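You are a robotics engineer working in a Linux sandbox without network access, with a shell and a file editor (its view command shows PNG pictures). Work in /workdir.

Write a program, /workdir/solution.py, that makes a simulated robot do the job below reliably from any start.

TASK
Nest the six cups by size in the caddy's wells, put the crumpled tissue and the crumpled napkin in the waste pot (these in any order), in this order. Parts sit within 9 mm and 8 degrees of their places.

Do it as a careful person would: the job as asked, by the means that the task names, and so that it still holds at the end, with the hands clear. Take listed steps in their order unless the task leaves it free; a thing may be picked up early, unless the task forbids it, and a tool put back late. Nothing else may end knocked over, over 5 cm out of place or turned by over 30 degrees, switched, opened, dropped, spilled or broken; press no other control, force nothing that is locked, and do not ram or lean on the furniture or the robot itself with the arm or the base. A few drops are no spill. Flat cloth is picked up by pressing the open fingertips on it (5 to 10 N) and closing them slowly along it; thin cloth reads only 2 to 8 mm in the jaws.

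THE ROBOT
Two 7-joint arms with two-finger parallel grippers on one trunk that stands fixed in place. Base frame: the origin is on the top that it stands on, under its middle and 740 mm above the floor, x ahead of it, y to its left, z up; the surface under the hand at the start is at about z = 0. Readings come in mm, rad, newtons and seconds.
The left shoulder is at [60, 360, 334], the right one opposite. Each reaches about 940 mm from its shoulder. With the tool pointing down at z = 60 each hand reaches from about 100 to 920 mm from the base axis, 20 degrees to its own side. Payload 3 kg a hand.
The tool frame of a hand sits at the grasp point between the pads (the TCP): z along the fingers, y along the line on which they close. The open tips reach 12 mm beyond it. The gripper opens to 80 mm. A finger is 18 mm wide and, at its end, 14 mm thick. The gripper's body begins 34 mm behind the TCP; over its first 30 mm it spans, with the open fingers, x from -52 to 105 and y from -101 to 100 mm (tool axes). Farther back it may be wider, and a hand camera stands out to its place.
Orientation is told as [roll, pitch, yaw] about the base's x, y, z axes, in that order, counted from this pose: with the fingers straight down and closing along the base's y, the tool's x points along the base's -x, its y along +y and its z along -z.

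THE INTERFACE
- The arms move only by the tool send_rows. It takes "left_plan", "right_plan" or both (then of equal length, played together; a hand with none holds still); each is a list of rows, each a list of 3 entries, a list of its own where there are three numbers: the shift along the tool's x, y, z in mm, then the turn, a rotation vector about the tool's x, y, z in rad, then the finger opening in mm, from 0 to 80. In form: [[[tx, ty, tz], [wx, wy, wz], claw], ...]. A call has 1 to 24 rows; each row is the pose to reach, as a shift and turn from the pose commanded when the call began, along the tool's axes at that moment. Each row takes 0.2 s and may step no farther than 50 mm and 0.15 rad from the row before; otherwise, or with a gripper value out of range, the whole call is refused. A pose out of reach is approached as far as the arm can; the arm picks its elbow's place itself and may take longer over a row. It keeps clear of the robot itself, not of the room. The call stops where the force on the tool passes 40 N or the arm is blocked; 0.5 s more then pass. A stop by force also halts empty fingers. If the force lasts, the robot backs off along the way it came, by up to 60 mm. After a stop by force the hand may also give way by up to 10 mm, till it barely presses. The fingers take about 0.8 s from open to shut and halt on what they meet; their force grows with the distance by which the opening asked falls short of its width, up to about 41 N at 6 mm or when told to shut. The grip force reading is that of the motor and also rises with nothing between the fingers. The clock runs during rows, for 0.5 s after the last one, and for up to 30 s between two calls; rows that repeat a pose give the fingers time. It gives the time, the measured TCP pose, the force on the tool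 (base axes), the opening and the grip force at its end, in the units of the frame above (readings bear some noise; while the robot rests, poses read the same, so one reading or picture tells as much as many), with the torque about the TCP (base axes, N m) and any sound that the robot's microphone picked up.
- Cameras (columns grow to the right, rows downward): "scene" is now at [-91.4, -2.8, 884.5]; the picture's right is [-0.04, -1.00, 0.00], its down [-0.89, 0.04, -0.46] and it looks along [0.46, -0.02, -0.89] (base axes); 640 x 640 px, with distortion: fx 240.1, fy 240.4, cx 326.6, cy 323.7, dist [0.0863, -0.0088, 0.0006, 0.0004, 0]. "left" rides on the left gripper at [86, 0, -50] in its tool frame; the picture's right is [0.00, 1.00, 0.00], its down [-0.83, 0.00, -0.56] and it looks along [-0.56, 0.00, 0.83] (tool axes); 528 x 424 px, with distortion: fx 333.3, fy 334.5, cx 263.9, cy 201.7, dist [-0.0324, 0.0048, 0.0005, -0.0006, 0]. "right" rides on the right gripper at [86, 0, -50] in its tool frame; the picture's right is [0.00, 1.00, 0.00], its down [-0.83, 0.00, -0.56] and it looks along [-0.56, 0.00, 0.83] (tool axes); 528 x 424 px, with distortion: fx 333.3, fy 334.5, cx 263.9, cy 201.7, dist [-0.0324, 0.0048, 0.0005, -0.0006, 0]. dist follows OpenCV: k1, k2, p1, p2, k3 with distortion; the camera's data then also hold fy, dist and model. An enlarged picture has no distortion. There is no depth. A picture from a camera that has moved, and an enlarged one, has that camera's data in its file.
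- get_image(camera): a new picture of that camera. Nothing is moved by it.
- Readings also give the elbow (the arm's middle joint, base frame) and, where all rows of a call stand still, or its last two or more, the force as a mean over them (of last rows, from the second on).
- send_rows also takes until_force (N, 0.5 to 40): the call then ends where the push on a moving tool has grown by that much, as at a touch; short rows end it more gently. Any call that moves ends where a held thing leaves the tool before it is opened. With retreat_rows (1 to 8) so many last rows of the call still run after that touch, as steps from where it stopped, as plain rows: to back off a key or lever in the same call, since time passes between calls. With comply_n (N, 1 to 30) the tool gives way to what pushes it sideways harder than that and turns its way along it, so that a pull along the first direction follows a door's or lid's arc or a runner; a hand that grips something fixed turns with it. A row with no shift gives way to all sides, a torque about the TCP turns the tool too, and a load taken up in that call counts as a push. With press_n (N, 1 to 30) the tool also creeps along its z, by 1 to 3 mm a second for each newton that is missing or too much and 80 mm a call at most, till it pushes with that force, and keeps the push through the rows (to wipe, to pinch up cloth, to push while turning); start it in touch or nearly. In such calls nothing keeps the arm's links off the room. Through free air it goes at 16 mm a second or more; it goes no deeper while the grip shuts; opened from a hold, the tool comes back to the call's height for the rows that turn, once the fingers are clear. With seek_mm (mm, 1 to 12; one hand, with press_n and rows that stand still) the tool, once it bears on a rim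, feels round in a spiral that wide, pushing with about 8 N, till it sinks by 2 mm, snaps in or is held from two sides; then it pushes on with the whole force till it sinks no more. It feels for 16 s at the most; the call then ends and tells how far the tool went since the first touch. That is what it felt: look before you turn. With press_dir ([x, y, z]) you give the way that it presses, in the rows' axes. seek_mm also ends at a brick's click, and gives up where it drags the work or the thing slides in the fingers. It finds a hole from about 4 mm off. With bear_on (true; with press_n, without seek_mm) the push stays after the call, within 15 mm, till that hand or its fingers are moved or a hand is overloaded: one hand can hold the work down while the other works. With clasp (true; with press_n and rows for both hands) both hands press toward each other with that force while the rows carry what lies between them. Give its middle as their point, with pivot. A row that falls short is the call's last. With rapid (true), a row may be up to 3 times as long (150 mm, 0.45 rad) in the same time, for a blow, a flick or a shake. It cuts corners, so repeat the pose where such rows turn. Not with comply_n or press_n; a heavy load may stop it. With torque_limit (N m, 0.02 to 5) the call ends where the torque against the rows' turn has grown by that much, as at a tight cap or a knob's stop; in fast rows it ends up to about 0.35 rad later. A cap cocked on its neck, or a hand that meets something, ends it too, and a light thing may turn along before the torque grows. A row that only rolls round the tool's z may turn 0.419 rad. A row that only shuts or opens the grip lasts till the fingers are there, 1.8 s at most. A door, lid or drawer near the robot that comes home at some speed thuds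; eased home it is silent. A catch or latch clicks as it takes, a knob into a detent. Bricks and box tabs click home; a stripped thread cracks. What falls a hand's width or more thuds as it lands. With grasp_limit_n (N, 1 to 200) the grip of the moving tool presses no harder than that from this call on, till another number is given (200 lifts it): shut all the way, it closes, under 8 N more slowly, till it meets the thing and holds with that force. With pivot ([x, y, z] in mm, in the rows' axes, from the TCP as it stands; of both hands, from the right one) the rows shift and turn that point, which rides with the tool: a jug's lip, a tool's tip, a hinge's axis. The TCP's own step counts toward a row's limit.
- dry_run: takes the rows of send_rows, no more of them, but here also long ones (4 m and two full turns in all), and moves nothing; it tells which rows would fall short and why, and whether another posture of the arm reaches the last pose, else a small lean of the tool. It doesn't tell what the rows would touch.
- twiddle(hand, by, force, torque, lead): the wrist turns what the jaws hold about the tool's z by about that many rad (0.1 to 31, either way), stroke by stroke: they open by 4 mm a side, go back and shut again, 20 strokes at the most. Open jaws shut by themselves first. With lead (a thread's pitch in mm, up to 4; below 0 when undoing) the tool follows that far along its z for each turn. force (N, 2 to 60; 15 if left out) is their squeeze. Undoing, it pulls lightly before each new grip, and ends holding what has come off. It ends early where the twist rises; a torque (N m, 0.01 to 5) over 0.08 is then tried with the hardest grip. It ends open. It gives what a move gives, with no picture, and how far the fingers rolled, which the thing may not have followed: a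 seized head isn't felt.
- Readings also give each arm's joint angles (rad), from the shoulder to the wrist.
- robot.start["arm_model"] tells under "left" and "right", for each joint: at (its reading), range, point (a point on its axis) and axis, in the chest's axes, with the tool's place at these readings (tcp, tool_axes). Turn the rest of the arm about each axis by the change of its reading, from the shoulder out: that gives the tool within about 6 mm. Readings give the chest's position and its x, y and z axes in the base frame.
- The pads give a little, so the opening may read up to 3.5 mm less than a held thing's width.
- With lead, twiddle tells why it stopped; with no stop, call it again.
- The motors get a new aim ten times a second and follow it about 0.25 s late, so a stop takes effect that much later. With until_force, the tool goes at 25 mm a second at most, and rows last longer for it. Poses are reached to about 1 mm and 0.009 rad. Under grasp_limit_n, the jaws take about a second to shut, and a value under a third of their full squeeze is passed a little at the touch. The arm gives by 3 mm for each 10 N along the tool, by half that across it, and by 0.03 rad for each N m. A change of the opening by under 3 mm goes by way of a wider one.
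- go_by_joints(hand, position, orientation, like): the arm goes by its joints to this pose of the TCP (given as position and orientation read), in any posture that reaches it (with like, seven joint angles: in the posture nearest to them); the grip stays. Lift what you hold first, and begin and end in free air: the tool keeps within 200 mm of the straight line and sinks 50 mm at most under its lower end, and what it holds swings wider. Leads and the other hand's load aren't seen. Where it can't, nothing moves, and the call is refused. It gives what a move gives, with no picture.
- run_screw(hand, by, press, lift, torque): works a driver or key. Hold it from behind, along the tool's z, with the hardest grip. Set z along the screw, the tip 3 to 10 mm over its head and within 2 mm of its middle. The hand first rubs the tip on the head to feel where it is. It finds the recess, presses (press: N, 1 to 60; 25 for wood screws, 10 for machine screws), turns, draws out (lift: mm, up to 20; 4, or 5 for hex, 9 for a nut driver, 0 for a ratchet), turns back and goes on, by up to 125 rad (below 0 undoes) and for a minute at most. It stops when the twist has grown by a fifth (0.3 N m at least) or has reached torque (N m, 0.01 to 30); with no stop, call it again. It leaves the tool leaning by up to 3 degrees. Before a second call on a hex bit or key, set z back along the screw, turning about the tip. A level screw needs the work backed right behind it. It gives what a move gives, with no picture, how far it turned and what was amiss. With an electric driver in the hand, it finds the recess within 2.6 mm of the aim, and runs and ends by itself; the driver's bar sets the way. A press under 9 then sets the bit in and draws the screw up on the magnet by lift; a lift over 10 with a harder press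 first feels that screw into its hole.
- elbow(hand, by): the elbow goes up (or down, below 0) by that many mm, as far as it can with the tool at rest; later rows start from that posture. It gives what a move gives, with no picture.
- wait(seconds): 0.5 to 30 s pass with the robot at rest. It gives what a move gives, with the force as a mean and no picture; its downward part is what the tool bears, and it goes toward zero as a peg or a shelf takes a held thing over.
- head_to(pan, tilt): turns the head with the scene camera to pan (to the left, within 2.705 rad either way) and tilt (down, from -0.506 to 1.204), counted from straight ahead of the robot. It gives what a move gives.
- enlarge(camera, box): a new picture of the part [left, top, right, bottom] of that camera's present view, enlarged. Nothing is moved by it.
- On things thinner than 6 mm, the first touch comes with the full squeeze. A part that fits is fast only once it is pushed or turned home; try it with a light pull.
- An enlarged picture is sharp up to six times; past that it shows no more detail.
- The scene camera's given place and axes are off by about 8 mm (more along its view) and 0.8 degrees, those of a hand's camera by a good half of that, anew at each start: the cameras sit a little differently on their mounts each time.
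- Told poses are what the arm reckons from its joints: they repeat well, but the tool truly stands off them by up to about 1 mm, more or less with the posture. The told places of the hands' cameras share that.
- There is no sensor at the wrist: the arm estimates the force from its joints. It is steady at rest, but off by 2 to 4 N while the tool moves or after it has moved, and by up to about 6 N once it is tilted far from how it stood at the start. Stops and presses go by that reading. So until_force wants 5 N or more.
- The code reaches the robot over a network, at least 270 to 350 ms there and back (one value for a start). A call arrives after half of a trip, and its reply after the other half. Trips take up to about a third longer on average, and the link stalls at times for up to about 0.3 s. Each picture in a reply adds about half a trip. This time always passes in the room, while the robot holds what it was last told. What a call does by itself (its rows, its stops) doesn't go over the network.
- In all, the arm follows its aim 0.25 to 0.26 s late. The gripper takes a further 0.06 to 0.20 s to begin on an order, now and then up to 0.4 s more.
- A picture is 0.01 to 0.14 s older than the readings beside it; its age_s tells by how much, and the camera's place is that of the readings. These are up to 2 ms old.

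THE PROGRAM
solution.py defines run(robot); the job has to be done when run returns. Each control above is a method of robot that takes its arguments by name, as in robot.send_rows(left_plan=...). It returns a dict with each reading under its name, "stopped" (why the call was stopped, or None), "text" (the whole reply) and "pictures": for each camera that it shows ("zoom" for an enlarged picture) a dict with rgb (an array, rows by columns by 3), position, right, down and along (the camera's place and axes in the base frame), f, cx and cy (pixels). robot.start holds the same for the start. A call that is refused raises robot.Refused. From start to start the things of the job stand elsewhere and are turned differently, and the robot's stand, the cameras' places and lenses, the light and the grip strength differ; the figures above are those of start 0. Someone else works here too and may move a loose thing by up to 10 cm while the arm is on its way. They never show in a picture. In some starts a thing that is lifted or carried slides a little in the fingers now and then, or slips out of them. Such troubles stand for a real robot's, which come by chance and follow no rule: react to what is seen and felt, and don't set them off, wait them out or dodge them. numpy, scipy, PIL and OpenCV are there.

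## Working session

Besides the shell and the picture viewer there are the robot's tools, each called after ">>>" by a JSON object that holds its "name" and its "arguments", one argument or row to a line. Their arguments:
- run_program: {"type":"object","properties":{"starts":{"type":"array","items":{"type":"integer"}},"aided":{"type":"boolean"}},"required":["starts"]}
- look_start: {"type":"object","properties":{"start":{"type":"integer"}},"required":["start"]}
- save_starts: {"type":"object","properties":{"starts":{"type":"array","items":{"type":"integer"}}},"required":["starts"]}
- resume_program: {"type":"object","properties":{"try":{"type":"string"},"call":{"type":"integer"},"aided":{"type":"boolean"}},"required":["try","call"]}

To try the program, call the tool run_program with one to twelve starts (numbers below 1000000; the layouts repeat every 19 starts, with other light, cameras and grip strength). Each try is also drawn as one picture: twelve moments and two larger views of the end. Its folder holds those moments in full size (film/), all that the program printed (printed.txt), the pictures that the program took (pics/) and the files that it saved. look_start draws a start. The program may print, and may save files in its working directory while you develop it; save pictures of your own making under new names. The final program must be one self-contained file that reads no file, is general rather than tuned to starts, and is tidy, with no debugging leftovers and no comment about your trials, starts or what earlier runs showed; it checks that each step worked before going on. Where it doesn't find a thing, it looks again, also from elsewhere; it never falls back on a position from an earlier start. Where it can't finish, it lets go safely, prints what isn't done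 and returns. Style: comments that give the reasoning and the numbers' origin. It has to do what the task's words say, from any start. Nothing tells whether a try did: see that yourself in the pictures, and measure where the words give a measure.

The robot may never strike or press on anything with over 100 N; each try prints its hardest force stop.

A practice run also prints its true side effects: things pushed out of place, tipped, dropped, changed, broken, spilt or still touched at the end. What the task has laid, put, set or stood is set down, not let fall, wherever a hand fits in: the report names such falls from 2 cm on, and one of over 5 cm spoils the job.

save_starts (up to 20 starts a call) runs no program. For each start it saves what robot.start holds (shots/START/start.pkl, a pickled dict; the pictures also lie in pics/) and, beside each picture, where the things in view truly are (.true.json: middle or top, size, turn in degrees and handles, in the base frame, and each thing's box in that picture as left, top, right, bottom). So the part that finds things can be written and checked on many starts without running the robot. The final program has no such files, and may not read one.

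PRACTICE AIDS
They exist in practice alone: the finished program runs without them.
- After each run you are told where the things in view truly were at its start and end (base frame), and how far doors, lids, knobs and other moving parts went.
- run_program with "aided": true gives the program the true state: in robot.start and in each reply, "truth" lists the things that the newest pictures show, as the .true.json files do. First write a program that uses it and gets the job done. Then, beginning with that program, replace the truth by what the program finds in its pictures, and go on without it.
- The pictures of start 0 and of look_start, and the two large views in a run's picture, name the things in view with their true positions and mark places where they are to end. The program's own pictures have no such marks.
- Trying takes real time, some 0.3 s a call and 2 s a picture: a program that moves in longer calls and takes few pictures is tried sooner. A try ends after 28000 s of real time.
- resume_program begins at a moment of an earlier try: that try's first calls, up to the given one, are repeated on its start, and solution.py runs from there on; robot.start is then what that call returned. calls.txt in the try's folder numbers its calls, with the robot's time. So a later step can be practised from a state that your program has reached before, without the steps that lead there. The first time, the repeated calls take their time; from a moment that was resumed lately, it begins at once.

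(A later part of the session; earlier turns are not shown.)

```bash
cd /workdir; cat src/c_view.py src/d_arm.py
```

```text
# ---------------------------------------------------------------------------------------------
# Pictures. There is no depth, so each thing is sought in a top view at its own known height.
# ---------------------------------------------------------------------------------------------


class View:
    """A picture with its camera. Colours are logarithms, counted from the picture's median (the
    grey table), which removes the camera's brightness and colour cast."""

    def __init__(self, camera, picture):
        self.camera, self.picture = camera, picture
        logs = np.log(picture["rgb"].astype(np.float32) + 6)   # the 6 damps the grain in the dark
        light, warm = logs.mean(-1), logs[..., 0] - logs[..., 2]   # warm is high on wood, small cups and napkin
        self.light, self.warm = light - np.median(light), warm - np.median(warm)
        self.focal = np.array([picture["f"], picture.get("fy", picture["f"])])
        self.middle = np.array([picture["cx"], picture["cy"]])
        self.distortion = np.array(picture.get("dist", np.zeros(5)), float)
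        self.blind = np.zeros(self.light.shape, np.uint8)
        self.mounted(np.zeros(6))

    def mounted(self, mount):
        """Correct the camera's told place by a shift and a rotation vector, in its own axes."""
        told = np.array([self.picture[axis] for axis in ("right", "down", "along")])
        self.position = self.picture["position"] + mount[:3] @ told
        self.axes = Rotation.from_rotvec(mount[3:]).as_matrix() @ told
        return self

    def project(self, points):
        seen = (points - self.position) @ self.axes.T
        # Clipping keeps points that are behind the camera or far outside from folding back in.
        x, y = np.moveaxis(np.clip(seen[..., :2] / np.maximum(seen[..., 2:], 1e-3), -1.6, 1.6), -1, 0)
        k1, k2, p1, p2, _ = self.distortion
        r2 = x * x + y * y
        radial = 1 + k1 * r2 + k2 * r2 * r2
        bent = [x * radial + 2 * p1 * x * y + p2 * (r2 + 2 * x * x),
                y * radial + 2 * p2 * x * y + p1 * (r2 + 2 * y * y)]
        return np.stack(bent, -1) * self.focal + self.middle

    def on_level(self, pixels, z):
        """The xy where these pixels' rays meet the level plane at z."""
        flat = ((pixels - self.middle) / self.focal).reshape(-1, 1, 2)
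        rays = lifted(cv2.undistortPoints(flat, np.eye(3), self.distortion)[:, 0], 1.0) @ self.axes
        return self.position[:2] + rays[:, :2] * ((z - self.position[2]) / rays[:, 2])[:, None]

    def sample(self, channel, points):
        """The channel's values at a 2-D array of points; NaN where the picture doesn't show them."""
        known = np.where(self.blind, np.float32(np.nan), channel)
        return cv2.remap(known, self.project(points).astype(np.float32), None, cv2.INTER_LINEAR,
                         borderValue=np.nan)

    def shown(self, points):
        """The share of these points that lies in the picture's usable part."""
        return np.isfinite(self.sample(self.light, points[None])).mean()

    def hide(self, points):
        """From now on, leave out the part of the picture that the hull of these points covers."""
        if ((points - self.position) @ self.axes[2]).min() > 10:
            cv2.fillConvexPoly(self.blind, cv2.convexHull(self.project(points).astype(np.int32)), 1)


def joined(left, right):
    """One picture from two enlargements that lie side by side in the same camera's view."""
    scale = left["f"] / right["f"]
    move = np.array([[scale, 0, left["cx"] - scale * right["cx"]], [0, scale, left["cy"] - scale * right["cy"]]])
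    rows, columns = left["rgb"].shape[:2]
    size = int(move[0, 2] + scale * right["rgb"].shape[1]), rows
    rgb = cv2.warpAffine(right["rgb"], move, size, borderMode=cv2.BORDER_REPLICATE)
    rgb[:, :columns] = left["rgb"]
    return {**left, "rgb": rgb}


def grid(low, high, step):
    """The xy of a top view's cells, indexed [x, y]."""
    return np.stack(np.meshgrid(*(np.arange(a, b, step) for a, b in zip(low, high)), indexing="ij"), -1)


def shifted(image, offset):
    """The top view, read at each cell plus an offset in cells (one for all, or one for each)."""
    rows, columns = np.indices(image.shape, np.float32)
    offset = np.float32(offset)
    return cv2.remap(image, columns + offset[..., 1], rows + offset[..., 0], cv2.INTER_LINEAR, borderValue=np.nan)


SPOKES = around(90)


@dataclass
class Ring:
    """A level, bright ring in one picture: a cup's rim or a well's edge."""
    view: View
    z: float   # the height and the radius that it was sought with
    sought: float
    at: np.ndarray
    radius: float
    share: float   # of its round that was traced
    pixels: np.ndarray

    @property
    def centre(self):
        """Its middle in space: a ring that looks too wide is that much nearer to the camera."""
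        camera = self.view.position
        return camera + (lifted(self.at, self.z) - camera) * self.sought / self.radius


def flank(view, points, spokes):
    """The level step across a 3 mm bead; longer where it is seen at a slant."""
    ray = points - view.position
    return 3.0 * np.hypot(1, (ray[..., :2] * spokes).sum(-1) / ray[..., 2])[..., None] * spokes


def bead_scores(view, spokes, middles, radii):
    """How much like a rim's bead the picture is, up to 2, for each spoke and each circle. A bead is
    brighter than the cup's inside and differs from what lies outside; in the hand's shade the table
    may outshine it. Each of its two edges counts half at a contrast of 0.1, ten times the grain."""
    points = middles + lifted(np.reshape(radii, (-1, 1)) * spokes[:, None], 0.0)
    step = lifted(flank(view, points, spokes[:, None]), 0.0)

    def rise(channel, edge):
        inside, outside = (view.sample(cv2.GaussianBlur(channel, (0, 0), 0.8), points + (edge + side) * step)
                           for side in (-0.3, 0.3))
        return gaussian_filter1d(np.nan_to_num(outside - inside), 1.5, axis=0)

    inner, outer = rise(view.light, -0.5), np.hypot(rise(view.light, 0.5), rise(view.warm, 0.5) / 2)
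    return inner / (abs(inner) + 0.1) + outer / (outer + 0.1)


def trace_ring(view, at, sought, z, slack=4.0, least=0.3):
    """Find a rim or edge within slack of the given circle, over at least that share of its round."""
    circle, step = np.array([*at, sought], float), 0.25
    offsets = np.arange(-12, 12.1, step)
    for reach, swell in ((slack, 1.5), (1.0, 0.75)):   # try shifts and radii: first coarsely, then finely
        scores = bead_scores(view, SPOKES, lifted(circle[:2], z), circle[2] + offsets)
        tries = np.stack(np.meshgrid(*(np.linspace(-a, a, n) for a, n in ((reach, 17), (reach, 17), (swell, 7)))), -1).reshape(-1, 3)
        index = np.round((tries @ lifted(SPOKES, 1.0).T - offsets[0]) / step).astype(int).clip(0, len(offsets) - 1)
        total = scores[np.arange(len(SPOKES)), index].mean(1) - 0.01 * (circle[2] + tries[:, 2] - sought) ** 2
        circle += tries[total.argmax()]
    offsets = np.arange(-1.5, 1.6, step)
    scores = bead_scores(view, SPOKES, lifted(circle[:2], z), circle[2] + offsets)
    crests = offsets[scores.argmax(1)]
    clear = (scores.max(1) > 0.9) & (abs(crests) < 1.1)
    if clear.mean() >= least:
        pixels = view.project(lifted(circle[:2] + (circle[2] + crests)[clear, None] * SPOKES[clear], z))
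        return Ring(view, z, sought, circle[:2], circle[2], clear.mean(), pixels)


def find_rings(view, radius, z, low, high, least=0.6):
    """The rims of this radius and height between low and high, the most complete first.
    Chance arcs on other things make up about half a round at most."""
    step = 1.5
    cells = grid(low - radius - 6, high + radius + 6, step)
    light = view.sample(cv2.GaussianBlur(view.light, (0, 0), 0.7), lifted(cells, z))
    votes = np.zeros_like(light)
    for spoke in around(36)[:18]:
        side = flank(view, lifted(cells[::8, ::8], z), spoke) * 1.15 / step
        side = cv2.resize(np.float32(side), light.shape[::-1])
        flanks = shifted(light, side), shifted(light, -side)
        ridge = (light - np.maximum(*flanks)) / 0.06
        for sign, outer in zip((1, -1), flanks):
            vote = np.nan_to_num(np.clip(np.maximum(ridge, np.minimum((outer - light) / 0.3, 0.6)), 0, 1))
            votes += np.nan_to_num(shifted(vote, sign * spoke * radius / step)) / 36
    rings = []
    for _ in range(10):
        at = cells[np.unravel_index(votes.argmax(), votes.shape)]
        if votes.max() < least / 2.5:
            break
        votes[np.linalg.norm(cells - at, axis=-1) < radius] = 0
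        ring = trace_ring(view, at, radius, z, least=least)
        if ring and abs(ring.radius / radius - 1) < 0.07:   # an uncorrected camera is off by up to 4 %
            rings.append(ring)
    return sorted(rings, key=lambda ring: -ring.share)


def count_stack(view, size, well):
    """How many cups are nested in a well, from the height of the top rim; 0 if none is seen.
    Seen from above, the top rim is whole, while the lower ones show by 0.65 at most."""
    tops = BOARD_TOP + size.height + size.pitch * np.arange(size.count)
    rings = [trace_ring(view, well, size.radius, top, 8.0, 0.75) for top in tops]
    rings = [ring for ring in rings if ring and apart(ring.centre, well) < 9]
    if not rings:
        return 0
    rim = min(rings, key=lambda ring: abs(ring.radius - size.radius)).centre
    over = rim[2] - tops - 2.5   # a cup may stick up to 5 mm short of its seat, but never goes below it
    LOG('stack off %s rim over %s' % ((rim[:2] - well).round(1), (rim[2] - tops).round(1)))  #DEV
    return 1 + int(abs(over).argmin()) if abs(over).min() < 6.5 else 0


def find_held_rim(view, size, near):
    """The height of a held cup's rim, from the third of it that faces the camera; None if unclear.
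    The fingers keep it in place sideways."""
    toward = view.position - near
    spokes = unit(np.arctan2(toward[1], toward[0]) + np.linspace(-1.05, 1.05, 21))
    middles = near + np.arange(-24, 8, 0.5)[:, None] * UP
    scores = gaussian_filter1d(bead_scores(view, spokes, middles, size.radius).mean(0), 1.0)
    LOG('rim contrast %.2f' % scores.max(), 2)  #DEV
    return middles[scores.argmax(), 2] if scores.max() > 1.2 else None   # a rim scores 1.6


def find_caddy(view, low, high):
    """The caddy with its middle between low and high, or None. The pattern is wood inside the board's
    outline and none outside, and the pot's black top edge with lighter things beside it."""
    step, reach = 5.0, 150.0   # the reach takes in the board at any yaw
    cells = grid(low - reach, high + reach + step, step)
    wood = np.clip(view.sample(view.warm, lifted(cells, BOARD_TOP)) / 0.5, 0, 1)
    dark = np.clip(-view.sample(view.light, lifted(cells, POT_TOP)) / 0.7, -0.5, 1.5)
    wood, dark = np.nan_to_num(wood, nan=0.3), np.nan_to_num(dark, nan=0.3)
    offsets = grid([-reach, -reach], [reach + 1, reach + 1], step)
    best, caddy = 0.65, None   # half of what it scores in full view
    for yaw in np.arange(0, 2 * np.pi, 0.1):
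        local = Caddy(np.zeros(2), yaw).local(offsets)
        edge = box_distance(local, BOARD) / 15
        board = -edge * np.exp(-edge ** 2) * (local[..., 0] < POT_U - POT[0])
        edge = (box_distance(local - [POT_U, 0], POT) + POT_WALL / 2) / 7.5
        pot = (1 - 2 * edge ** 2) * np.exp(-edge ** 2)
        score = sum(cv2.matchTemplate(image, np.float32(2 * (shape - shape.mean()) / abs(shape).sum()), cv2.TM_CCORR)
                    for image, shape in ((wood, board), (dark, pot)))
        if score.max() > best:
            best, caddy = score.max(), Caddy(cells[np.unravel_index(score.argmax(), score.shape)] + reach, yaw)
    LOG('caddy score %s %.2f' % (view.camera, best), 2)  #DEV
    return caddy and align_caddy(view, align_caddy(view, caddy, 2.5), 0.8)


def align_caddy(view, rough, step):
    """Shift and turn the caddy by up to five steps, till board and pot lie on their outlines.
    A side that faces the camera is outlined by its lower edge, any other by its upper one."""
    camera, shifts = rough.local(view.position[:2]), grid([-5, -5], [6, 6], 1.0).reshape(-1, 1, 2) * step
    yaws, scores = rough.yaw + np.arange(-5, 6) * step / 150, 0
    for u, half, low, high, channel in ((0, BOARD, 0, BOARD_TOP, view.warm), (POT_U, POT, BOARD_TOP, POT_TOP, -view.light)):
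        normals = np.repeat(around(4).round(), 12, axis=0)
        edges = (normals + normals[:, ::-1] * np.tile(np.linspace(-0.85, 0.85, 12), 4)[:, None]) * half + [u, 0]
        heights = np.where(((camera - edges) * normals).sum(1) > 0, low, high)
        inside, outside = (view.sample(cv2.GaussianBlur(channel, (0, 0), 1.0), lifted(np.concatenate(
            [rough.at + shifts + (edges + side * normals) @ turn_z(yaw)[:2, :2].T for yaw in yaws]), heights))
            for side in (-step - 0.5, step + 0.5))
        scores = scores + np.nan_to_num(np.tanh(np.maximum(inside - outside, 0))).sum(1)
    turn, shift = divmod(scores.argmax(), len(shifts))
    return Caddy(rough.at + shifts[shift, 0], yaws[turn])


def pot_in_place(view, caddy):
    """From close over the pot: whether its two black end walls are where they should be."""
    inside, outside = (view.sample(view.light, np.array([
        [[*caddy.place(POT_U + u, side * (POT[1] + step)), POT_TOP] for u in np.linspace(-35, 35, 15)]
        for side in (-1, 1)])) for step in (-6, 4))
    contrast = (outside - inside)[np.isfinite(outside - inside)]   # about 1
    LOG('pot edge %d points, %s' % (len(contrast), np.percentile(contrast, [15, 50]).round(2) if len(contrast) else ''), 2)  #DEV
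    return len(contrast) > 5 and np.percentile(contrast, 15) > 0.25


def pot_change(before, after, caddy):
    """The area of the pot's inside that differs between two pictures from the same place, in mm²."""
    local = grid(-np.array(POT) + 10, np.array(POT) - 10, 1.0)
    cells = lifted(caddy.place(POT_U) + local @ turn_z(caddy.yaw)[:2, :2].T, BOARD_TOP + WAD.height)
    changes = [cv2.GaussianBlur(after.sample(new, cells) - before.sample(old, cells), (0, 0), 1.5)
               for old, new in ((before.light, after.light), (before.warm, after.warm))]
    LOG('pot change %s' % [int((np.hypot(*changes) > t).sum()) for t in (.1, .15, .2, .3)], 2)  #DEV
    return (np.hypot(*changes) > 0.2).sum()


def creased(view, cells):
    """The cells (1 mm) that creased things cover: surely, and perhaps. The white tissue can be as grey as
    the table and the napkin is as brown as wood, but only they have crisp edges: the table's shades are soft."""
    crispness = 0
    for channel, weight in ((view.light, 1.0), (view.warm, 0.5)):
        top = view.sample(cv2.GaussianBlur(channel, (0, 0), 0.8), lifted(cells, WAD.height / 2))
        top = cv2.GaussianBlur(top, (5, 5), 0.8)
        crispness = crispness + weight * np.hypot(*np.gradient(top - cv2.GaussianBlur(top, (9, 9), 2.5)))
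    seen = np.isfinite(crispness)
    least = max(0.008, 3.5 * np.median(crispness[seen]) if seen.any() else 0.0)   # well over the grain
< truncated lines 270-288 >
...t).all() and (wad.at < TABLE[1]).all()]


def find_again(view, thing):
    """A thing that is still about where it was, else None. Less evidence has to do than for finding it:
    near the hand a rim is shaded and partly hidden, and a wad's shadow may join its patch."""
    kind = thing.kind
    if kind is WAD:
        for wad in find_wads(view, thing.at - 70, thing.at + 70):
            if apart(wad.at, thing.at) < 15:
                return wad
        cells = grid(thing.at - 110, thing.at + 110, 1.0)
        core = next(creased(view, cells))[np.linalg.norm(cells - thing.at, axis=-1) < 13]
        LOG('wad core %.2f' % core.mean(), 2)  #DEV
        return thing if core.mean() > 0.8 else None
    shown = view.shown(lifted(thing.at + kind.radius * SPOKES, kind.height))
    ring = trace_ring(view, thing.at, kind.radius, kind.height, 6.0, max(0.2, 0.55 * shown))
    LOG('ring again %s of %.2f' % (ring and (round(ring.share, 2), round(ring.radius, 1)), shown), 2)  #DEV
    return ring and Thing(kind, ring.at)


def fit_mounts(rings):
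    """The errors of the cameras' mounts that make all sightings of each ring agree, and the misfit.
    Uncorrected, the head camera misplaces things by up to 25 mm and a hand camera by up to 11."""
    cameras = ("scene", "left", "right")
    spreads = np.array([[8, 8, 15, 0.014, 0.014, 0.014]] + [[4.5, 4.5, 8, 0.008, 0.008, 0.008]] * 2)   # as told
    firsts, owners = [], []
    for ring in rings:   # two cups of a size stand at least 58 mm apart
        same = [i for i, first in enumerate(firsts) if first.z == ring.z and apart(first.at, ring.at) < 40]
        owners.append(same[0] if same else len(firsts))
        firsts += [] if same else [ring]

    def misfits(guess):
        mounts, middles = guess[:18].reshape(3, 6) * spreads, guess[18:].reshape(-1, 2)
        parts = [guess[:18]]
        for ring, owner in zip(rings, owners):
            view = ring.view.mounted(mounts[cameras.index(ring.view.camera)])
            off = np.linalg.norm(view.on_level(ring.pixels[::6], ring.z) - middles[owner], axis=1) - ring.sought
            parts.append(off / 2.5)   # 15 such points count as the arm's own error of under 1 mm
        return np.concatenate(parts)

    fit = least_squares(misfits, np.concatenate([np.zeros(18), *(ring.at for ring in firsts)]), loss="soft_l1")
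    return dict(zip(cameras, fit.x[:18].reshape(3, 6) * spreads)), 2.5 * np.percentile(abs(fit.fun[18:]), 90)


# ---------------------------------------------------------------------------------------------
# Moving the arms
# ---------------------------------------------------------------------------------------------

DOWN = np.diag([-1.0, 1.0, -1.0])   # tool axes at orientation [0, 0, 0]
SIDE = {"left": 1.0, "right": -1.0}
CAMERA_PLACE = np.array([86.0, 0.0, -50.0])   # in the tool frame
CAMERA_SLANT = 0.595   # the hand camera's axis off the tool's z, toward the fingers
WRIST_BACK, WRIST_OFFSET = 207.0, 88.0   # from the arm model: TCP to wrist axis, and its side step
TOUCH = 7.0   # N; the force reading is off by up to 4 N while the tool moves


@dataclass(eq=False)
class Pose:
    """A TCP pose: fingers down, leaned, then turned by yaw (not wrapped, which keeps the wrist's
    winding). The lean turns with the hand, so a held cup stays upright while only yaw changes."""
    at: np.ndarray
    yaw: float
    lean: np.ndarray

    @cached_property
    def axes(self):
        return turn_z(self.yaw) @ Rotation.from_rotvec(self.lean).as_matrix() @ DOWN

    def moved(self, at):
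        return Pose(np.array(at, float), self.yaw, self.lean)

    def at_height(self, z):
        return self.moved(lifted(self.at[:2], z))

    def toward(self, other, share):
        return Pose(self.at + share * (other.at - self.at), self.yaw + share * (other.yaw - self.yaw),
                    self.lean + share * (other.lean - self.lean))

    def to_base(self, points):
        return self.at + points @ self.axes.T

    def to_tool(self, points):
        return (points - self.at) @ self.axes


def pitched(angle):
    """The lean that keeps the jaws' line level; above 0 it raises the camera's side of the hand."""
    return np.array([0.0, angle, 0.0])


class Arm:
    def __init__(self, robot, name):
        self.robot, self.name, self.side = robot, name, SIDE[name]
        self.chest = np.array(robot.start["chest position"])
        self.model = robot.start["arm_model"][name]
        self.shoulder = self.chest + self.model["point"][0]
        self.reply = robot.start
        self.opening = 80.0
        self.aim = self.measured(0.0)
        self.facing = None   # set while it is parked

    def reading(self, what):
        return np.array(self.reply[f"{self.name}_{what}"])

    @property
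    def gap(self):
        return float(self.reading("finger_gap"))

    @property
    def holding(self):
        """Whether something keeps the fingers from the gap that they were told."""
        return abs(self.gap - self.opening) > 1

    def measured(self, near_yaw=None):
        near_yaw = self.aim.yaw if near_yaw is None else near_yaw
        turn = Rotation.from_euler("xyz", self.reading("orientation"))
        _, _, z, w = turn.as_quat()
        yaw = near_yaw + wrap(2 * np.arctan2(z, w) - near_yaw)
        return Pose(self.reading("position"), yaw, Rotation.from_matrix(turn_z(-yaw) @ turn.as_matrix()).as_rotvec())

    def forward(self, joints):
        """The TCP and the tool's axes at these joint angles."""
        turn, shift = np.eye(3), self.chest
        for angle, at, point, axis in zip(joints, self.model["at"], self.model["point"], self.model["axis"]):
            place = turn @ point + shift
            turn = turn @ Rotation.from_rotvec((angle - at) * np.array(axis)).as_matrix()
            shift = place - turn @ point
        return turn @ self.model["tcp"] + shift, turn @ np.array(self.model["tool_axes"]).T

    def bearing(self, at):
        return float(np.arctan2(at[1] - self.shoulder[1], at[0] - self.shoulder[0]))

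    def wound(self, at, yaw):
        """The same yaw, wound into the last joint's range, whose middle is 45 degrees inward."""
        middle = self.bearing(at) - self.side * np.pi / 4
        return middle + wrap(yaw - middle)

    def wrist(self, pose):
        """Where the wrist's joint is when it lies toward the shoulder, as it does in easy postures."""
        axis = pose.axes[:, 2]
        back = pose.at - WRIST_BACK * axis
        inward = np.cross(axis, np.cross(self.shoulder - back, axis))
        return back + WRIST_OFFSET * inward / np.linalg.norm(inward)

    def strain(self, pose):
        """A rough cost of a pose for this arm, infinite where it is plainly out of reach.
        It only ranks candidates; dry_run has the last word."""
        span = np.linalg.norm(self.wrist(pose) - self.shoulder)
        twist = abs(pose.yaw - self.bearing(pose.at) + self.side * np.pi / 4)
        # The elbow's range lets shoulder and wrist be 213 to 719 apart, and the arm gains some 25 more
        # at the near end by swinging the wrist aside. The last joint turns 2.86 either way.
        if not 175 < span < 712 or twist > 2.75:
            return np.inf
        return max(0, 290 - span) / 25 + max(0, 195 - span) / 3 + max(0, span - 640) / 25 + max(0, twist - 1.6) ** 2

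    def rows(self, poses):
        rows, turn = [], np.zeros(3)
        for pose in poses:
            short = Rotation.from_matrix(self.aim.axes.T @ pose.axes).as_rotvec()
            # Past half a turn, the same pose has to be told the long way round to follow on smoothly.
            long = short * (1 - 2 * np.pi / max(np.linalg.norm(short), 1e-9))
            turn = min(short, long, key=lambda way: np.linalg.norm(way - turn))
            rows.append([self.aim.to_tool(pose.at).tolist(), turn.tolist(), self.opening])
        return rows

    def between(self, start, goal, share):
        """A pose on the straight way, pushed outward where that would cut in toward the shoulder."""
        pose = start.toward(goal, share)
        least = min(330.0, apart(start.at, self.shoulder), apart(goal.at, self.shoulder))
        pose.at[:2] += (pose.at - self.shoulder)[:2] * max(0.0, least / apart(pose.at, self.shoulder) - 1)
        return pose

    def first_miss(self, *goals):
        """The index of the first of these poses that the arm can't follow from where it is, else None."""
        poses, owners, last = [], [], self.aim
        for index, goal in enumerate(goals):
            count = 1 + int(max(apart(goal.at, last.at) / 200, abs(goal.yaw - last.yaw) / 1.4))
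            poses += [self.between(last, goal, (i + 1) / count) for i in range(count)]
            owners += [index] * count
            last = goal
        try:
            text = self.robot.dry_run(**{f"{self.name}_plan": self.rows(poses)})["text"]
        except self.robot.Refused as why:
            LOG('dry refused %s' % why)  #DEV
            return len(goals) - 1
        if "fall short" in text: LOG('dry %s of %d: %s' % (self.name, len(poses), text[:230]), 2)  #DEV
        short = re.search(r"fall short\D*(\d+)", text)
        return owners[int(short[1]) - 1] if short else None

    def send(self, poses, **options):
        """Play one call's rows. True if the tool got to the last of them."""
        self.facing = None
        try:
            self.reply = self.robot.send_rows(**{f"{self.name}_plan": self.rows(poses)}, **options)
        except self.robot.Refused as refusal:
            raise Setback(f"a move of the {self.name} arm was refused ({refusal})")
        goal, now = poses[-1], self.measured(poses[-1].yaw)
        arrived = (not self.reply["stopped"] and np.linalg.norm(now.at - goal.at) < 6
                   and abs(now.yaw - goal.yaw) + np.linalg.norm(now.lean - goal.lean) < 0.06)
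        if not arrived: LOG('short %s goal %s now %s: %s' % (self.name, goal.at.round(1), now.at.round(1), self.reply["stopped"]))  #DEV
        # Rows count from the commanded pose, which is not reported. After a stop it is the measured
        # one; otherwise half of the difference is taken over, so that no offset can build up.
        self.aim = goal.toward(now, 0.5) if arrived else self.measured((self.aim.yaw + goal.yaw) / 2)
        return arrived

    def attempt(self, goal, step=45.0, **options):
        """Move to a pose, easing in and out. True if it got there without a stop."""
        start = self.aim
        turn = abs(goal.yaw - start.yaw) + np.linalg.norm(goal.lean - start.lean)
        way = np.array([self.between(start, goal, share).at for share in np.linspace(0, 1, 21)])
        length = 20 * np.linalg.norm(np.diff(way, axis=0), axis=1).max()
        count = int(max(length / step, turn / 0.135)) + 1   # a row may go 50 mm and 0.15 rad
        shares = np.cumsum([0.4] + [1.0] * count + [0.4] if count > 1 else [1.0])
        poses = [self.between(start, goal, share) for share in shares / shares[-1]]
        return all(self.send(poses[i:i + 24], **options) for i in range(0, len(poses), 24))

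    def go(self, goal, step=45.0, **options):
        if not self.attempt(goal, step, **options):
            raise Setback(f"the {self.name} arm stopped short ({self.reply['stopped'] or 'out of reach'})")

    def rise(self, z):
        if self.aim.at[2] < z - 1:
            self.attempt(self.aim.at_height(z), step=30.0)

    def carry(self, goal, step=35.0):
        self.go(goal, step)
        if not self.holding:
            raise Setback(f"the {self.name} hand has lost what it held")

    def lower(self, goal):
        """Move over a pose, then down to it, stopping at a touch. Returns how far it stopped short."""
        self.go(goal.at_height(self.aim.at[2]), step=25.0)
        self.attempt(goal, step=20.0, until_force=TOUCH)
        return self.measured().at[2] - goal.at[2]

    def press(self, force):
        """Push straight down for 2 s from where the tool touches. Then take the load off, or the arm,
        which gives by 0.3 mm a newton, would spring down once the fingers let go."""
        self.send([self.aim] * 10, press_n=force, press_dir=self.aim.to_tool(self.aim.at - UP).tolist())
        rest = self.measured()
        LOG('under load z %.1f force %s' % (rest.at[2], self.reading("force")))  #DEV
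        self.aim = rest.at_height(rest.at[2] - 0.3 * self.reading("force")[2])
        self.attempt(rest)

    def fingers(self, opening, **options):
        self.opening = float(np.clip(opening, 0, 80))
        aim = self.aim
        if self.send([aim], **options):
            self.aim = aim

    def park(self, facing=None):
        """Stand the upper arm upright, with the hand high and swung outward: clear of the head
        camera's view and of the other arm. Joints 1 and 3 then share an axis, so the shoulder's
        wide housing can be turned to show its slim side toward the heading `facing`."""
        outward = self.side * 0.55
        facing = outward if facing is None else float(np.clip(facing, -1.5, 1.5))
        if self.facing is not None and abs(facing - self.facing) < 0.15:
            return
        # The last joint differs with the facing, as a move to the very same pose is skipped.
        joints = [-self.side * facing, 0.0, -self.side * (outward - facing), 1.55, 0.0, 1.59, 0.5 * facing]
        at, axes = self.forward(joints)
        if self.facing is None:
            # Most of the way goes in a straight line: by joints the hand would swing out as far as the wall.
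            self.rise(250.0)   # the large stack is 196 high
            self.attempt(Pose(at - 60 * UP, outward, pitched(0.0)))
        with suppress(self.robot.Refused):
            self.reply = self.robot.go_by_joints(
                hand=self.name, position=at.tolist(), like=joints,
                orientation=Rotation.from_matrix(axes @ DOWN).as_euler("xyz").tolist())
            self.aim = self.measured(outward)
        if apart(self.aim.at, at) > 20: LOG('park failed %s' % self.name)  #DEV
        self.facing = facing if apart(self.aim.at, at) < 20 else None

    def viewpoint(self, target, yaw, slant, height):
        """The pose at that height from which the hand camera sees target, slant off the vertical."""
        pose = Pose(np.zeros(3), self.wound(target, yaw), pitched(CAMERA_SLANT - slant))
        camera = pose.to_base(CAMERA_PLACE)
        reach = (height + camera[2]) * np.tan(slant - 0.06)   # a little farther from the fingers
        return pose.moved(lifted(target - camera[:2] - reach * unit(yaw), height))

    def hide_fingers(self, view):
        """Leave them out of a picture, with a margin: 21 wide, 15 thick at the tip and 27 at the hand's body."""
        for side in (-1, 1):
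            view.hide(self.measured().to_base(np.array([[x, side * (self.gap / 2 + y), z] for x in (-13, 13)
                                                        for y, z in ((-2, 15), (17, 15), (-2, -34), (32, -34))])))
        return view
```

```bash
cd /workdir; cat src/e_room.py
```

```text
# ---------------------------------------------------------------------------------------------
# What stands where, and the room that it leaves for a hand
# ---------------------------------------------------------------------------------------------


def block(xs, ys, zs):
    """Points that fill a box, at most 15 mm apart."""
    sides = [np.linspace(a, b, int((b - a) / 15) + 2) for a, b in (xs, ys, zs)]
    return np.stack(np.meshgrid(*sides), -1).reshape(-1, 3)


def column_distance(points, columns):
    """From each point to the nearest of some upright cylinders (x, y, radius, top), below 0 inside."""
    x, y, radius, top = np.array(columns, float).T
    beside, above = np.hypot(points[:, :1] - x, points[:, 1:2] - y) - radius, points[:, 2:] - top
    return (np.hypot(np.maximum(beside, 0), np.maximum(above, 0)) + np.minimum(np.maximum(beside, above), 0)).min(1)


# The hand without its fingers, in the tool frame: as told, and measured where nothing was told.
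HAND = np.concatenate([
    block((-31, 31), (-103, 103), (-110, -33)),   # the gripper's body
    block((-55, -40), (-18, 18), (-86, -44)),   # the box on its back
    block((40, 113), (-17, 17), (-89, -47)),   # the camera on its stalk
    lifted(95 * around(24), -112.0),   # the arm's last link, whichever way its bulge points
    lifted(60 * around(12), -200.0)])
WRIST_RADIUS = 75.0
OPEN_FINGERS = np.array([[x, side * (WAD.free / 2 + y), z] for side in (-1, 1) for x in (-10, 10)
                         for y, z in ((0, 12), (15, 12), (15, -6), (27, -24))])


class Room:
    def __init__(self, arms):
        self.arms = arms
        # As columns: the camera's post with its clamp, and each arm's plate and upright links.
        self.own = [(0, 0, 30, 900), (0, 0, 55, 80), (55, 0, 40, 40)] + [
            (*arm.shoulder[:2], radius, top) for arm in arms for radius, top in ((105, 30), (80, 150), (65, 650))]
        self.caddy = None
        self.loose = []   # the things on the table
        self.done = dict.fromkeys(ORDER, 0)   # how many are in the caddy

    def things(self, kind):
        return [thing for thing in self.loose if thing.kind is kind]

    def missing(self, kind):
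        return kind.count - self.done[kind] - len(self.things(kind))

    def seat(self, size):
        """The height of the next cup's foot."""
        return BOARD_TOP + self.done[size] * size.pitch

    def mouth(self, size):
        """The radius and height of the ring that the next cup enters: the well's or the top cup's."""
        if self.done[size]:
            return size.radius, self.seat(size) - size.pitch + size.height
        return size.well_radius, size.well_height

    def columns(self, skip=None):
        """The loose things and the two stacks."""
        found = [(*thing.at, thing.kind.radius + 2, thing.kind.height + 2) for thing in self.loose if thing is not skip]
        for size in (SMALL, LARGE):
            radius, top = self.mouth(size)
            found.append((*self.caddy.place(size.well_u), radius + 2, top + 2))
        return found

    def tallest(self):
        return max(top for *_, top in self.columns() + [(POT_TOP,)])

    def distance(self, points, skip=None):
        """From each point to the nearest thing or the wall."""
        local = lifted(self.caddy.local(points[:, :2]), points[:, 2])
        # The wall is at least 730 ahead, and well behind the farthest thing.
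        wall = max([720.0] + [thing.at[0] + 115 for thing in self.loose])
        return np.min([column_distance(points, self.columns(skip)), wall - points[:, 0],
                       box_distance(local, (*BOARD, BOARD_TOP)), box_distance(local - [POT_U, 0, 0], (*POT, POT_TOP))], axis=0)

    def clearance(self, arm, pose, skip=None, shape=HAND):
        """Everything stands on the table, so what is clear at a pose is clear straight above it too."""
        points = pose.to_base(shape)
        gaps = self.distance(np.vstack([points, arm.wrist(pose)]), skip)
        return min(gaps[:-1].min(), gaps[-1] - WRIST_RADIUS, points[:len(HAND), 2].min())

    def cost(self, arm, pose, travel, skip=None, shape=HAND):
        """How awkward it is to come down to a pose from the travel height; infinite under 6 mm of room."""
        strain = max(arm.strain(pose), arm.strain(pose.at_height(travel)))
        room = self.clearance(arm, pose, skip, shape) if strain < np.inf else 0
        if room < 6:
            return np.inf
        # The arm keeps clear of the robot by itself, but near it a refusal is likely. Dry runs put the
        # limit for the wrist and the last link at about 210 from the other arm's upright axis.
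        own = column_distance(np.vstack([pose.to_base(HAND), arm.wrist(pose)]), self.own)
        own = min(own[:-1].min(), own[-1] - WRIST_RADIUS)
        across = min(apart(point, other.shoulder) for other in self.arms if other is not arm
                     for point in (arm.wrist(pose), pose.at - 112 * pose.axes[:, 2]))
        leaning = 6 * pose.lean @ pose.lean - 5 * min(0, pose.lean[1]) + 30 * max(0, pose.lean[1] - 0.55)
        return strain + leaning + (max(0, 30 - room) / 9) ** 2 + max(0, 30 - own) / 8 + (max(0, 255 - across) / 14) ** 2

    def in_sight(self, view, thing):
        """Whether the picture has to show a thing that is there: framed, and with nothing in the way."""
        top = lifted(thing.at + thing.kind.radius * around(8), thing.kind.height)
        rays = top + np.linspace(0.02, 0.9, 40)[:, None, None] * (view.position - top)
        rays = rays[rays[..., 0] > 60]   # the head camera looks past its own post
        return (view.shown(top) == 1 and (self.distance(rays, thing) > 0).all() and (column_distance(rays, self.own) > 0).all()
                and all((np.linalg.norm(rays - arm.shoulder, axis=1) > 175).all() for arm in self.arms))

    def note(self, view, kind, seen):
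        """Take over what a picture shows of a kind, and keep what it couldn't have shown.
        From afar the tissue is easily missed, so a wad is kept in any case."""
        unseen = [old for old in self.things(kind) if all(apart(old.at, new.at) > 30 for new in seen)
                  and (kind is WAD or not self.in_sight(view, old))]
        wanted = kind.count - self.done[kind]
        if len(seen) + len(unseen) > wanted:   # one has been moved: most likely the nearest
            unseen.sort(key=lambda old: -min((apart(old.at, new.at) for new in seen), default=0))
        self.loose = [thing for thing in self.loose if thing.kind is not kind] + (seen + unseen)[:wanted]

    def take_stock(self, view, low, high):
        """Find the loose things in a picture, the tall ones first, as they hide what is behind them.
        Returns the cups' rims. What was found is left out of the picture from then on."""
        view.hide(self.caddy.corners(0, np.add(BOARD, 4), 0, BOARD_TOP))
        view.hide(self.caddy.corners(POT_U, np.add(POT, 4), 0, POT_TOP + 2))
        for size in (SMALL, LARGE):
            (radius, top), well = self.mouth(size), self.caddy.place(size.well_u)
            view.hide(cone(lifted(well, BOARD_TOP), size.well_radius + 4, lifted(well, top + 2), radius + 6))
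        rims = []
        for size in (LARGE, SMALL):
            found = find_rings(view, size.radius, size.height, low, high)
            self.note(view, size, [Thing(size, ring.at) for ring in found])
            rims += found
            for cup in self.things(size):
                view.hide(cone(lifted(cup.at, 0), size.foot + 4, lifted(cup.at, size.height + 1), size.radius + 4))
        # The seams on the robot's shoulders and the bolts on its plates look creased too.
        for arm in self.arms:
            view.hide(cone(arm.shoulder - 60 * UP, 80.0, arm.shoulder + 60 * UP, 80.0))
        self.note(view, WAD, [wad for wad in find_wads(view, low, high)
                              if all(apart(wad.at, column) > column[2] + 15 for column in self.own)])
        return rims

    def free_spots(self, thing):
        """Places where a thing could stand with room for a hand, the nearest to the table's middle first."""
        spots = grid([280, -400], [601, 401], 40.0).reshape(-1, 2)
        rooms = np.minimum(self.distance(lifted(spots, 5.0), thing), column_distance(lifted(spots, 5.0), self.own))
        spots = [spot for spot, room in zip(spots, rooms) if room > thing.kind.radius + 45 and apart(spot, thing.at) > 100
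                 and all(apart(spot, other.at) > 150 for other in self.loose if other is not thing)]
        return sorted(spots, key=lambda spot: apart(spot, MIDDLE))
```

```bash
cd /workdir; cat src/f_job.py | head -330
```

```text
# ---------------------------------------------------------------------------------------------
# The job
# ---------------------------------------------------------------------------------------------

YAWS = np.arange(24) * np.pi / 12
# Leaning the camera's side down by more than 0.2 would show it a held cup's rim edge on.
CUP_LEANS = np.array([pitched(angle) for angle in (0.0, 0.15, 0.3, -0.18)])
STEEP_LEANS = np.array([pitched(angle) for angle in (0.43, 0.55, 0.65)])   # too poor a hold and view for nesting
WAD_LEANS = np.array([pitched(angle) for angle in (0.0, 0.15, 0.3, 0.45, 0.6, -0.15, -0.3, -0.45)])
POT_LEANS = np.array([[roll, pitch, 0] for roll in (0.0, 0.12, -0.12) for pitch in (0.0, 0.1, 0.2, 0.3, 0.4)])
SPREAD = 3.5   # the gap asked beyond the touch: presses with about 20 N and leaves the cup round
WAD_GRIP_N = 15.0   # holds a wad without flattening it
SEATING_N = 30.0   # brings a large cup that sticks to within 2 mm of its seat
DRY_RUNS = 24   # for one plan
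ROUNDS, PATIENCE = 40, 7   # rounds in all, and failed ones in a row, before giving up


@dataclass
class Plan:
    cost: float
    arm: Arm
    thing: Thing
    pick: Pose
    place: Pose
    travel: float   # the TCP's height on the way
    spot: np.ndarray   # where on the table the thing is to go; None for the caddy


@dataclass
class Hold:
    """How a cup hangs on the fingers."""
    size: CupSize
    hang: float   # from the TCP down to its foot
    rim: float   # from its foot up to where the camera sees its rim, up to 4 mm off; None if unseen


class Job:
    def __init__(self, robot):
        self.robot = robot
        self.arms = [Arm(robot, name) for name in SIDE]
        self.room = Room(self.arms)
        self.mounts = {camera: np.zeros(6) for camera in ("scene", *SIDE)}
        self.setbacks = dict.fromkeys(self.arms, 0)
        self.doubt = False   # whether the stacks have to be counted afresh

    # ----- Looking -----

    def head_view(self):
        """The table in two enlargements; the plain picture has only 4 mm a pixel there."""
        whole = View("scene", self.robot.start["pictures"]["scene"])
        low, high = TABLE
        corners = whole.project(np.array([[x, y, z] for x in (low[0], high[0]) for y in (low[1], high[1]) for z in (0, 100)]))
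        left, right = corners[:, 0].min(), corners[:, 0].max()
        row, side = (corners[:, 1].min() + corners[:, 1].max()) / 2, (right - left) / 2 + 4
        tiles = [self.robot.enlarge(camera="scene", box=[int(x), int(row - side / 2), int(x) + int(side), int(row - side / 2) + int(side)])
                 for x in (left, right - side)]
        return View("scene", joined(*(tile["pictures"]["zoom"] for tile in tiles))).mounted(self.mounts["scene"])

    def picture(self, arm):
        return View(arm.name, self.robot.get_image(camera=arm.name)["pictures"][arm.name]).mounted(self.mounts[arm.name])

    def hand_view(self, arm):
        return arm.hide_fingers(self.picture(arm))

    def look_from(self, arm, target, yaw, slant, height):
        """A picture of target from about that direction; None if the arm can't get there."""
        for other in self.arms:
            if other is not arm:
                other.park()
        arm.rise(self.room.tallest() + 50)
        height = max(height, self.room.tallest() + 55)
        for turn in (0.0, 0.45, -0.45, 0.9, -0.9):
            pose = arm.viewpoint(target, yaw + turn, slant, height)
            if arm.strain(pose) < 4 and self.room.clearance(arm, pose) > 30 and arm.first_miss(pose) is None:
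                arm.opening = 80.0
                arm.go(pose)
                return self.hand_view(arm)

    def search_views(self, arm, height):
        """Pictures from above of this arm's half of the table, first of what its shoulder hides."""
        for x, y, turn in ((250, 380, -1.6), (520, 300, -0.6), (220, 130, 0.0), (560, 30, 0.0), (300, 450, 1.2)):
            target = np.array([x, arm.side * y], float)
            view = self.look_from(arm, target, arm.bearing(target) + arm.side * turn, 0.25, height)
            if view:
                yield view

    def find_caddy(self):
        """Park the arms and find the caddy; returns the picture that shows it."""
        for _ in range(2):
            for arm in self.arms:
                arm.park()
            view = self.head_view()
            caddy = find_caddy(view, *TABLE)
            if caddy:
                self.room.caddy = caddy
                return view
        raise Setback("the caddy is not to be seen")

    def well_rings(self, view, caddy):
        rings = [trace_ring(view, caddy.place(size.well_u), size.well_radius, size.well_height, 6.0, 0.5)
                 for size in (SMALL, LARGE)]
        return [ring for ring in rings if ring]

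    def calibrate(self):
        """Correct the three cameras' mounts: a foot has only 5 mm of play in its well. Each hand looks
        at the wells from three sides, heights and slants, and at the cups on its half of the table."""
        room = self.room
        view = self.find_caddy()
        rings = self.well_rings(view, room.caddy) + room.take_stock(view, *TABLE)
        for arm in self.arms:
            for turn, slant, height in ((-1.7, 0.15, 230.0), (-0.5, 0.5, 225.0), (0.9, 0.25, 300.0)):
                at = room.caddy.at
                view = self.look_from(arm, at, arm.bearing(at) + arm.side * turn, slant, height)
                caddy = view and find_caddy(view, at - 120, at + 120)
                if caddy:
                    room.caddy = caddy
                    rings += self.well_rings(view, caddy) + room.take_stock(view, *TABLE)
            for view in islice(self.search_views(arm, 360.0), 2):
                rings += room.take_stock(view, *TABLE)
        self.mounts, misfit = fit_mounts(rings)
        LOG('calibrated %d rings misfit %.2f %s' % (len(rings), misfit, [(c, sum(r.view.camera == c for r in rings)) for c in self.mounts]))  #DEV
        _pk.dump(self.mounts, open('mounts.pkl', 'wb'))  #DEV
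        if misfit > 1.5 or any(sum(ring.view.camera == camera for ring in rings) < 4 for camera in self.mounts):
            raise Setback("the cameras don't agree yet")

    def recount(self):
        """Count both stacks afresh from above: a cup that is missed may have dropped into its place."""
        room = self.room
        for size in (SMALL, LARGE):
            well = room.caddy.place(size.well_u)
            for arm in sorted(self.arms, key=lambda arm: abs(apart(well, arm.shoulder) - 450)):
                view = self.look_from(arm, well, arm.bearing(well), 0.15, room.mouth(size)[1] + 100)
                count = count_stack(view, size, well) if view else 0
                LOG('recount %s %d' % (size.name, count))  #DEV
                if count or (view and not room.done[size]):
                    room.done[size] = count
                    break
            else:
                raise Setback(f"the stack of {size.name}s is not to be seen")
        self.doubt = False

    def survey(self, kinds):
        """Bring the places up to date. What the head camera misses of these kinds, the hands search for."""
        room = self.room
        room.take_stock(self.find_caddy(), *TABLE)
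        if self.doubt:
            self.recount()
            room.take_stock(self.find_caddy(), *TABLE)
        views = chain.from_iterable(self.search_views(arm, height) for height in (360.0, 260.0) for arm in self.arms)
        while any(room.missing(kind) for kind in kinds):
            view = next(views, None)
            if view is None:
                self.doubt = True
                break
            LOG('searching')  #DEV
            room.take_stock(view, *TABLE)
        for arm in self.arms:
            arm.park()
        CHECK_ROOM(self.room)  #DEV

    # ----- Planning -----

    def travel_height(self, kind):
        """High enough for what hangs under the hand to pass 22 mm over everything."""
        return max(250.0, self.room.tallest() + kind.height + 22)

    def rated(self, arm, at, yaws, leans, travel, **how):
        """The usable poses at a place, each with its cost."""
        poses = [Pose(at, arm.wound(at, yaw), lean) for yaw in yaws for lean in leans]
        costs = [self.room.cost(arm, pose, travel, **how) for pose in poses]
        return {pose: cost for pose, cost in zip(poses, costs) if cost < np.inf}

    def picks(self, arm, thing, leans, travel):
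        """The usable poses for taking hold of a thing."""
        kind = thing.kind
        at = lifted(thing.at, kind.height - kind.depth)
        if kind is not WAD:
            return self.rated(arm, at, YAWS, leans, travel, skip=thing)
        picks = self.rated(arm, at, YAWS, leans, travel, skip=thing, shape=np.vstack([HAND, OPEN_FINGERS]))
        # The narrower the grip, the deeper the fingers can go into the pot.
        return {pose: cost + (thing.width(pose.yaw + np.pi / 2) - 35) / 4 for pose, cost in picks.items()}

    def pot_places(self, arm, travel):
        """The jaws only fit along the pot's long side, and the stacks beside it want the hand leaned
        away. The first wad goes to the far wall, the second beside it, onto its shoulder."""
        u, lowest = ((10.0, 48.0), (-8.0, 57.0))[self.room.done[WAD]]
        at, yaw, places = self.room.caddy.place(POT_U + u), self.room.caddy.yaw, {}
        for z, turn in product((lowest, lowest + 5, 70.0), (0, 1)):
            rated = self.rated(arm, lifted(at, z), [yaw + turn * np.pi], (-1) ** turn * POT_LEANS, travel)
            places |= {pose: cost + (z - lowest) / 2.5 + 15 * abs(pose.lean[0]) for pose, cost in rated.items()}
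        return places

    def places(self, arm, thing, leans, travel, spot=None):
        """The usable poses for setting a thing down on a spot of the table, else in the caddy."""
        room, kind = self.room, thing.kind
        if spot is not None:
            return self.picks(arm, replace(thing, at=spot), leans, travel)
        if kind is WAD:
            return self.pot_places(arm, travel)
        at = lifted(room.caddy.place(kind.well_u), room.seat(kind) + kind.height - kind.depth)
        return self.rated(arm, at, YAWS, leans, travel, skip=thing)

    def plan(self, things, arms, spot=None):
        """The easiest way to move one of these things that an arm can really follow, or None.
        A cup has to keep its lean from pick to place."""
        options = []
        for arm, thing in product(arms, things):
            travel = self.travel_height(thing.kind)
            cup_leans = CUP_LEANS if spot is None else np.vstack([CUP_LEANS, STEEP_LEANS])
            for leans in [WAD_LEANS] if thing.kind is WAD else cup_leans[:, None]:
                picks = self.picks(arm, thing, leans, travel)
                options.append((arm, thing, travel, picks, picks and self.places(arm, thing, leans, travel, spot)))
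        return self.choose(options, spot)

    def first_miss(self, plan):
        """Park the other arm, and dry-run a plan: the pick or place that the arm can't follow, else None."""
        arm, (idle,) = plan.arm, set(self.arms) - {plan.arm}
        nearest = min(plan.pick.at, plan.place.at, key=lambda at: apart(at, idle.shoulder))
        idle.park(idle.bearing(nearest) if apart(nearest, idle.shoulder) < 300 else None)
        # The other arm halts a real move some 10 mm sooner than a dry run, so poses are tried nearer to it.
        # A plan from the parked pose needs 5 mm more, to leave room for mending it on the way.
        margin = 15.0 if arm.facing is None else 20.0
        pick, place = (pose.moved(pose.at - lifted(margin * unit(idle.bearing(pose.at)), 0.0))
                       if apart(pose.at, idle.shoulder) < 400 else pose for pose in (plan.pick, plan.place))
        over_pick, over_place = pick.at_height(plan.travel), place.at_height(plan.travel)
        miss = arm.first_miss(over_pick, pick, over_pick, over_place, place)
        return None if miss is None else plan.pick if miss < 3 else plan.place

    def choose(self, options, spot):
        """Try the best pairs of pick and place in dry runs. A refused pose also counts against that
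        arm's other poses there, most against the like ones, so that unlike ways get their turn."""
        for tries in range(DRY_RUNS):
            plans = [Plan(picks[pick] + places[place] + 0.1 * abs(pick.yaw - place.yaw) + self.setbacks[arm]
                          + apart(pick.at, arm.shoulder) / 1000, arm, thing, pick, place, travel, spot)
                     for arm, thing, travel, picks, places in options
                     for pick, place in product(sorted(picks, key=picks.get)[:8], sorted(places, key=places.get)[:8])]
            if not plans:
                return None
            plan = min(plans, key=lambda plan: plan.cost)
            refused = self.first_miss(plan)
            if refused is None:
                LOG('plan %s %s at %s cost %.1f pick yaw %.2f lean %.2f room %.0f place yaw %.2f lean %s z %.0f room %.0f refusals %d spot %s' % (plan.arm.name, plan.thing.kind.name, plan.thing.at.round(), plan.cost, plan.pick.yaw, plan.pick.lean[1], self.room.clearance(plan.arm, plan.pick, plan.thing), plan.place.yaw, plan.place.lean[:2].round(2), plan.place.at[2], self.room.clearance(plan.arm, plan.place, plan.thing), tries, spot))  #DEV
                return plan
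            for poses in (poses for option in options if option[0] is plan.arm for poses in option[3:]):
                poses.pop(refused, None)
                for pose in poses:
                    unlike = np.append((pose.lean - refused.lean) / 0.1, pose.yaw - refused.yaw)
                    poses[pose] += (0.8 + 3 * np.exp(-unlike @ unlike)) * (apart(pose.at, refused.at) < 25)

    def onward(self, plan, spot):
        """With the thing in hand: rise, and mend the plan to end on a spot of the table, else in the caddy."""
        arm = plan.arm
        arm.rise(plan.travel)
        leans = WAD_LEANS if plan.thing.kind is WAD else [plan.pick.lean]
        places = self.places(arm, plan.thing, leans, plan.travel, spot)
        onward = self.choose([(arm, plan.thing, plan.travel, {arm.aim: 0.0}, places)], spot)
        if onward is None:
            raise Setback(f"the {arm.name} arm has no clear way to set the {plan.thing.kind.name} down")
        return replace(plan, place=onward.place, spot=spot)

    def make_way(self, things):
        """A plan that makes one of these things easier to take to the caddy, or None: set aside a large
        cup that crowds it or its well, or else set the thing itself down where both arms reach it."""
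        for thing in things:
            ends = [thing.at, self.room.caddy.place(SMALL.well_u)]
            crowding = [cup for cup in self.room.things(LARGE)
                        if thing.kind is SMALL and min(apart(cup.at, end) for end in ends) < 160]
            for mover in crowding + [thing] * (apart(thing.at, MIDDLE) > 130):
                for spot in self.room.free_spots(mover)[:6:2]:
                    plan = self.plan([mover], self.arms, spot)
                    if plan:
                        return plan

    # ----- Taking hold -----

    def confirm(self, arm, thing, neighbours=False):
        """Look for a thing where it was. Someone may have moved it, or a neighbour, meanwhile."""
        view, room = self.hand_view(arm), self.room
        room.loose.remove(thing)
        again = find_again(view, thing)
        if neighbours:
            room.take_stock(view, thing.at - 160, thing.at + 160)
        for new in room.things(thing.kind):
            if apart(new.at, thing.at) < 20:
                CHECK_THING(new)  #DEV
                return new
        if again is None:
            raise Setback(f"the {thing.kind.name} is no longer where it was")
        room.loose.append(again)
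        CHECK_THING(again)  #DEV
        return again

    def approach(self, plan):
        """Come down until the fingertips are 14 mm over a wad or 28 over a cup, looking on the way.
        Returns the plan, with the thing's place as seen from there."""
        arm, kind = plan.arm, plan.thing.kind
        arm.opening = kind.free
        over = plan.pick.at_height(plan.travel)
        arm.go(over)
        if over.lean[1] < 0:   # what is straight under the hand would then be out of the picture
            back = (plan.travel - kind.height) * np.tan(over.lean[1]) * unit(over.yaw)
            arm.attempt(over.moved(over.at + lifted(back, 0.0)))
        thing = self.confirm(arm, plan.thing, neighbours=True)
        if kind is WAD or self.room.clearance(arm, plan.pick, thing) < 6:   # only now is a wad's width well seen
            plan = self.plan([thing], [arm], plan.spot)
            if plan is None:
                raise Setback(f"there is no room round the {kind.name}")
        arm.go(plan.pick.moved(lifted(thing.at, plan.travel)))
        arm.go(plan.pick.moved(lifted(thing.at, kind.height + (26 if kind is WAD else 40))), step=25.0)
        thing = self.confirm(arm, thing)
        return replace(plan, thing=thing, pick=plan.pick.moved(lifted(thing.at, plan.pick.at[2])))

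    def see_hold(self, arm, hold):
        """See how far the cup has slid down the fingers.
        Returns the hold, and the picture with cup and fingers left out."""
        size, tcp, view = hold.size, arm.measured().at, self.picture(arm)
        rim = tcp + ((hold.rim or size.height) - hold.hang) * UP
        seen = hold.rim and find_held_rim(view, size, rim)
        LOG('hold slid %s gap %.1f' % (seen and round(rim[2] - seen, 1), arm.gap), 2)  #DEV
        if seen and abs(rim[2] - seen) > 2:   # less is the measurement's own scatter
            hold, rim = replace(hold, hang=hold.hang + rim[2] - seen), lifted(rim[:2], seen)
        CHECK_HOLD(size, tcp + (size.height - hold.hang) * UP, tcp - hold.hang * UP)  #DEV
        view.hide(cone(tcp - hold.hang * UP, size.foot + 1.5, rim, size.radius + 3))
        return hold, arm.hide_fingers(view)

    def pick_cup(self, plan):
        arm, size = plan.arm, plan.thing.kind
        if arm.lower(plan.pick) > 3:
            raise Setback(f"the fingers met something over the {size.name}")
```

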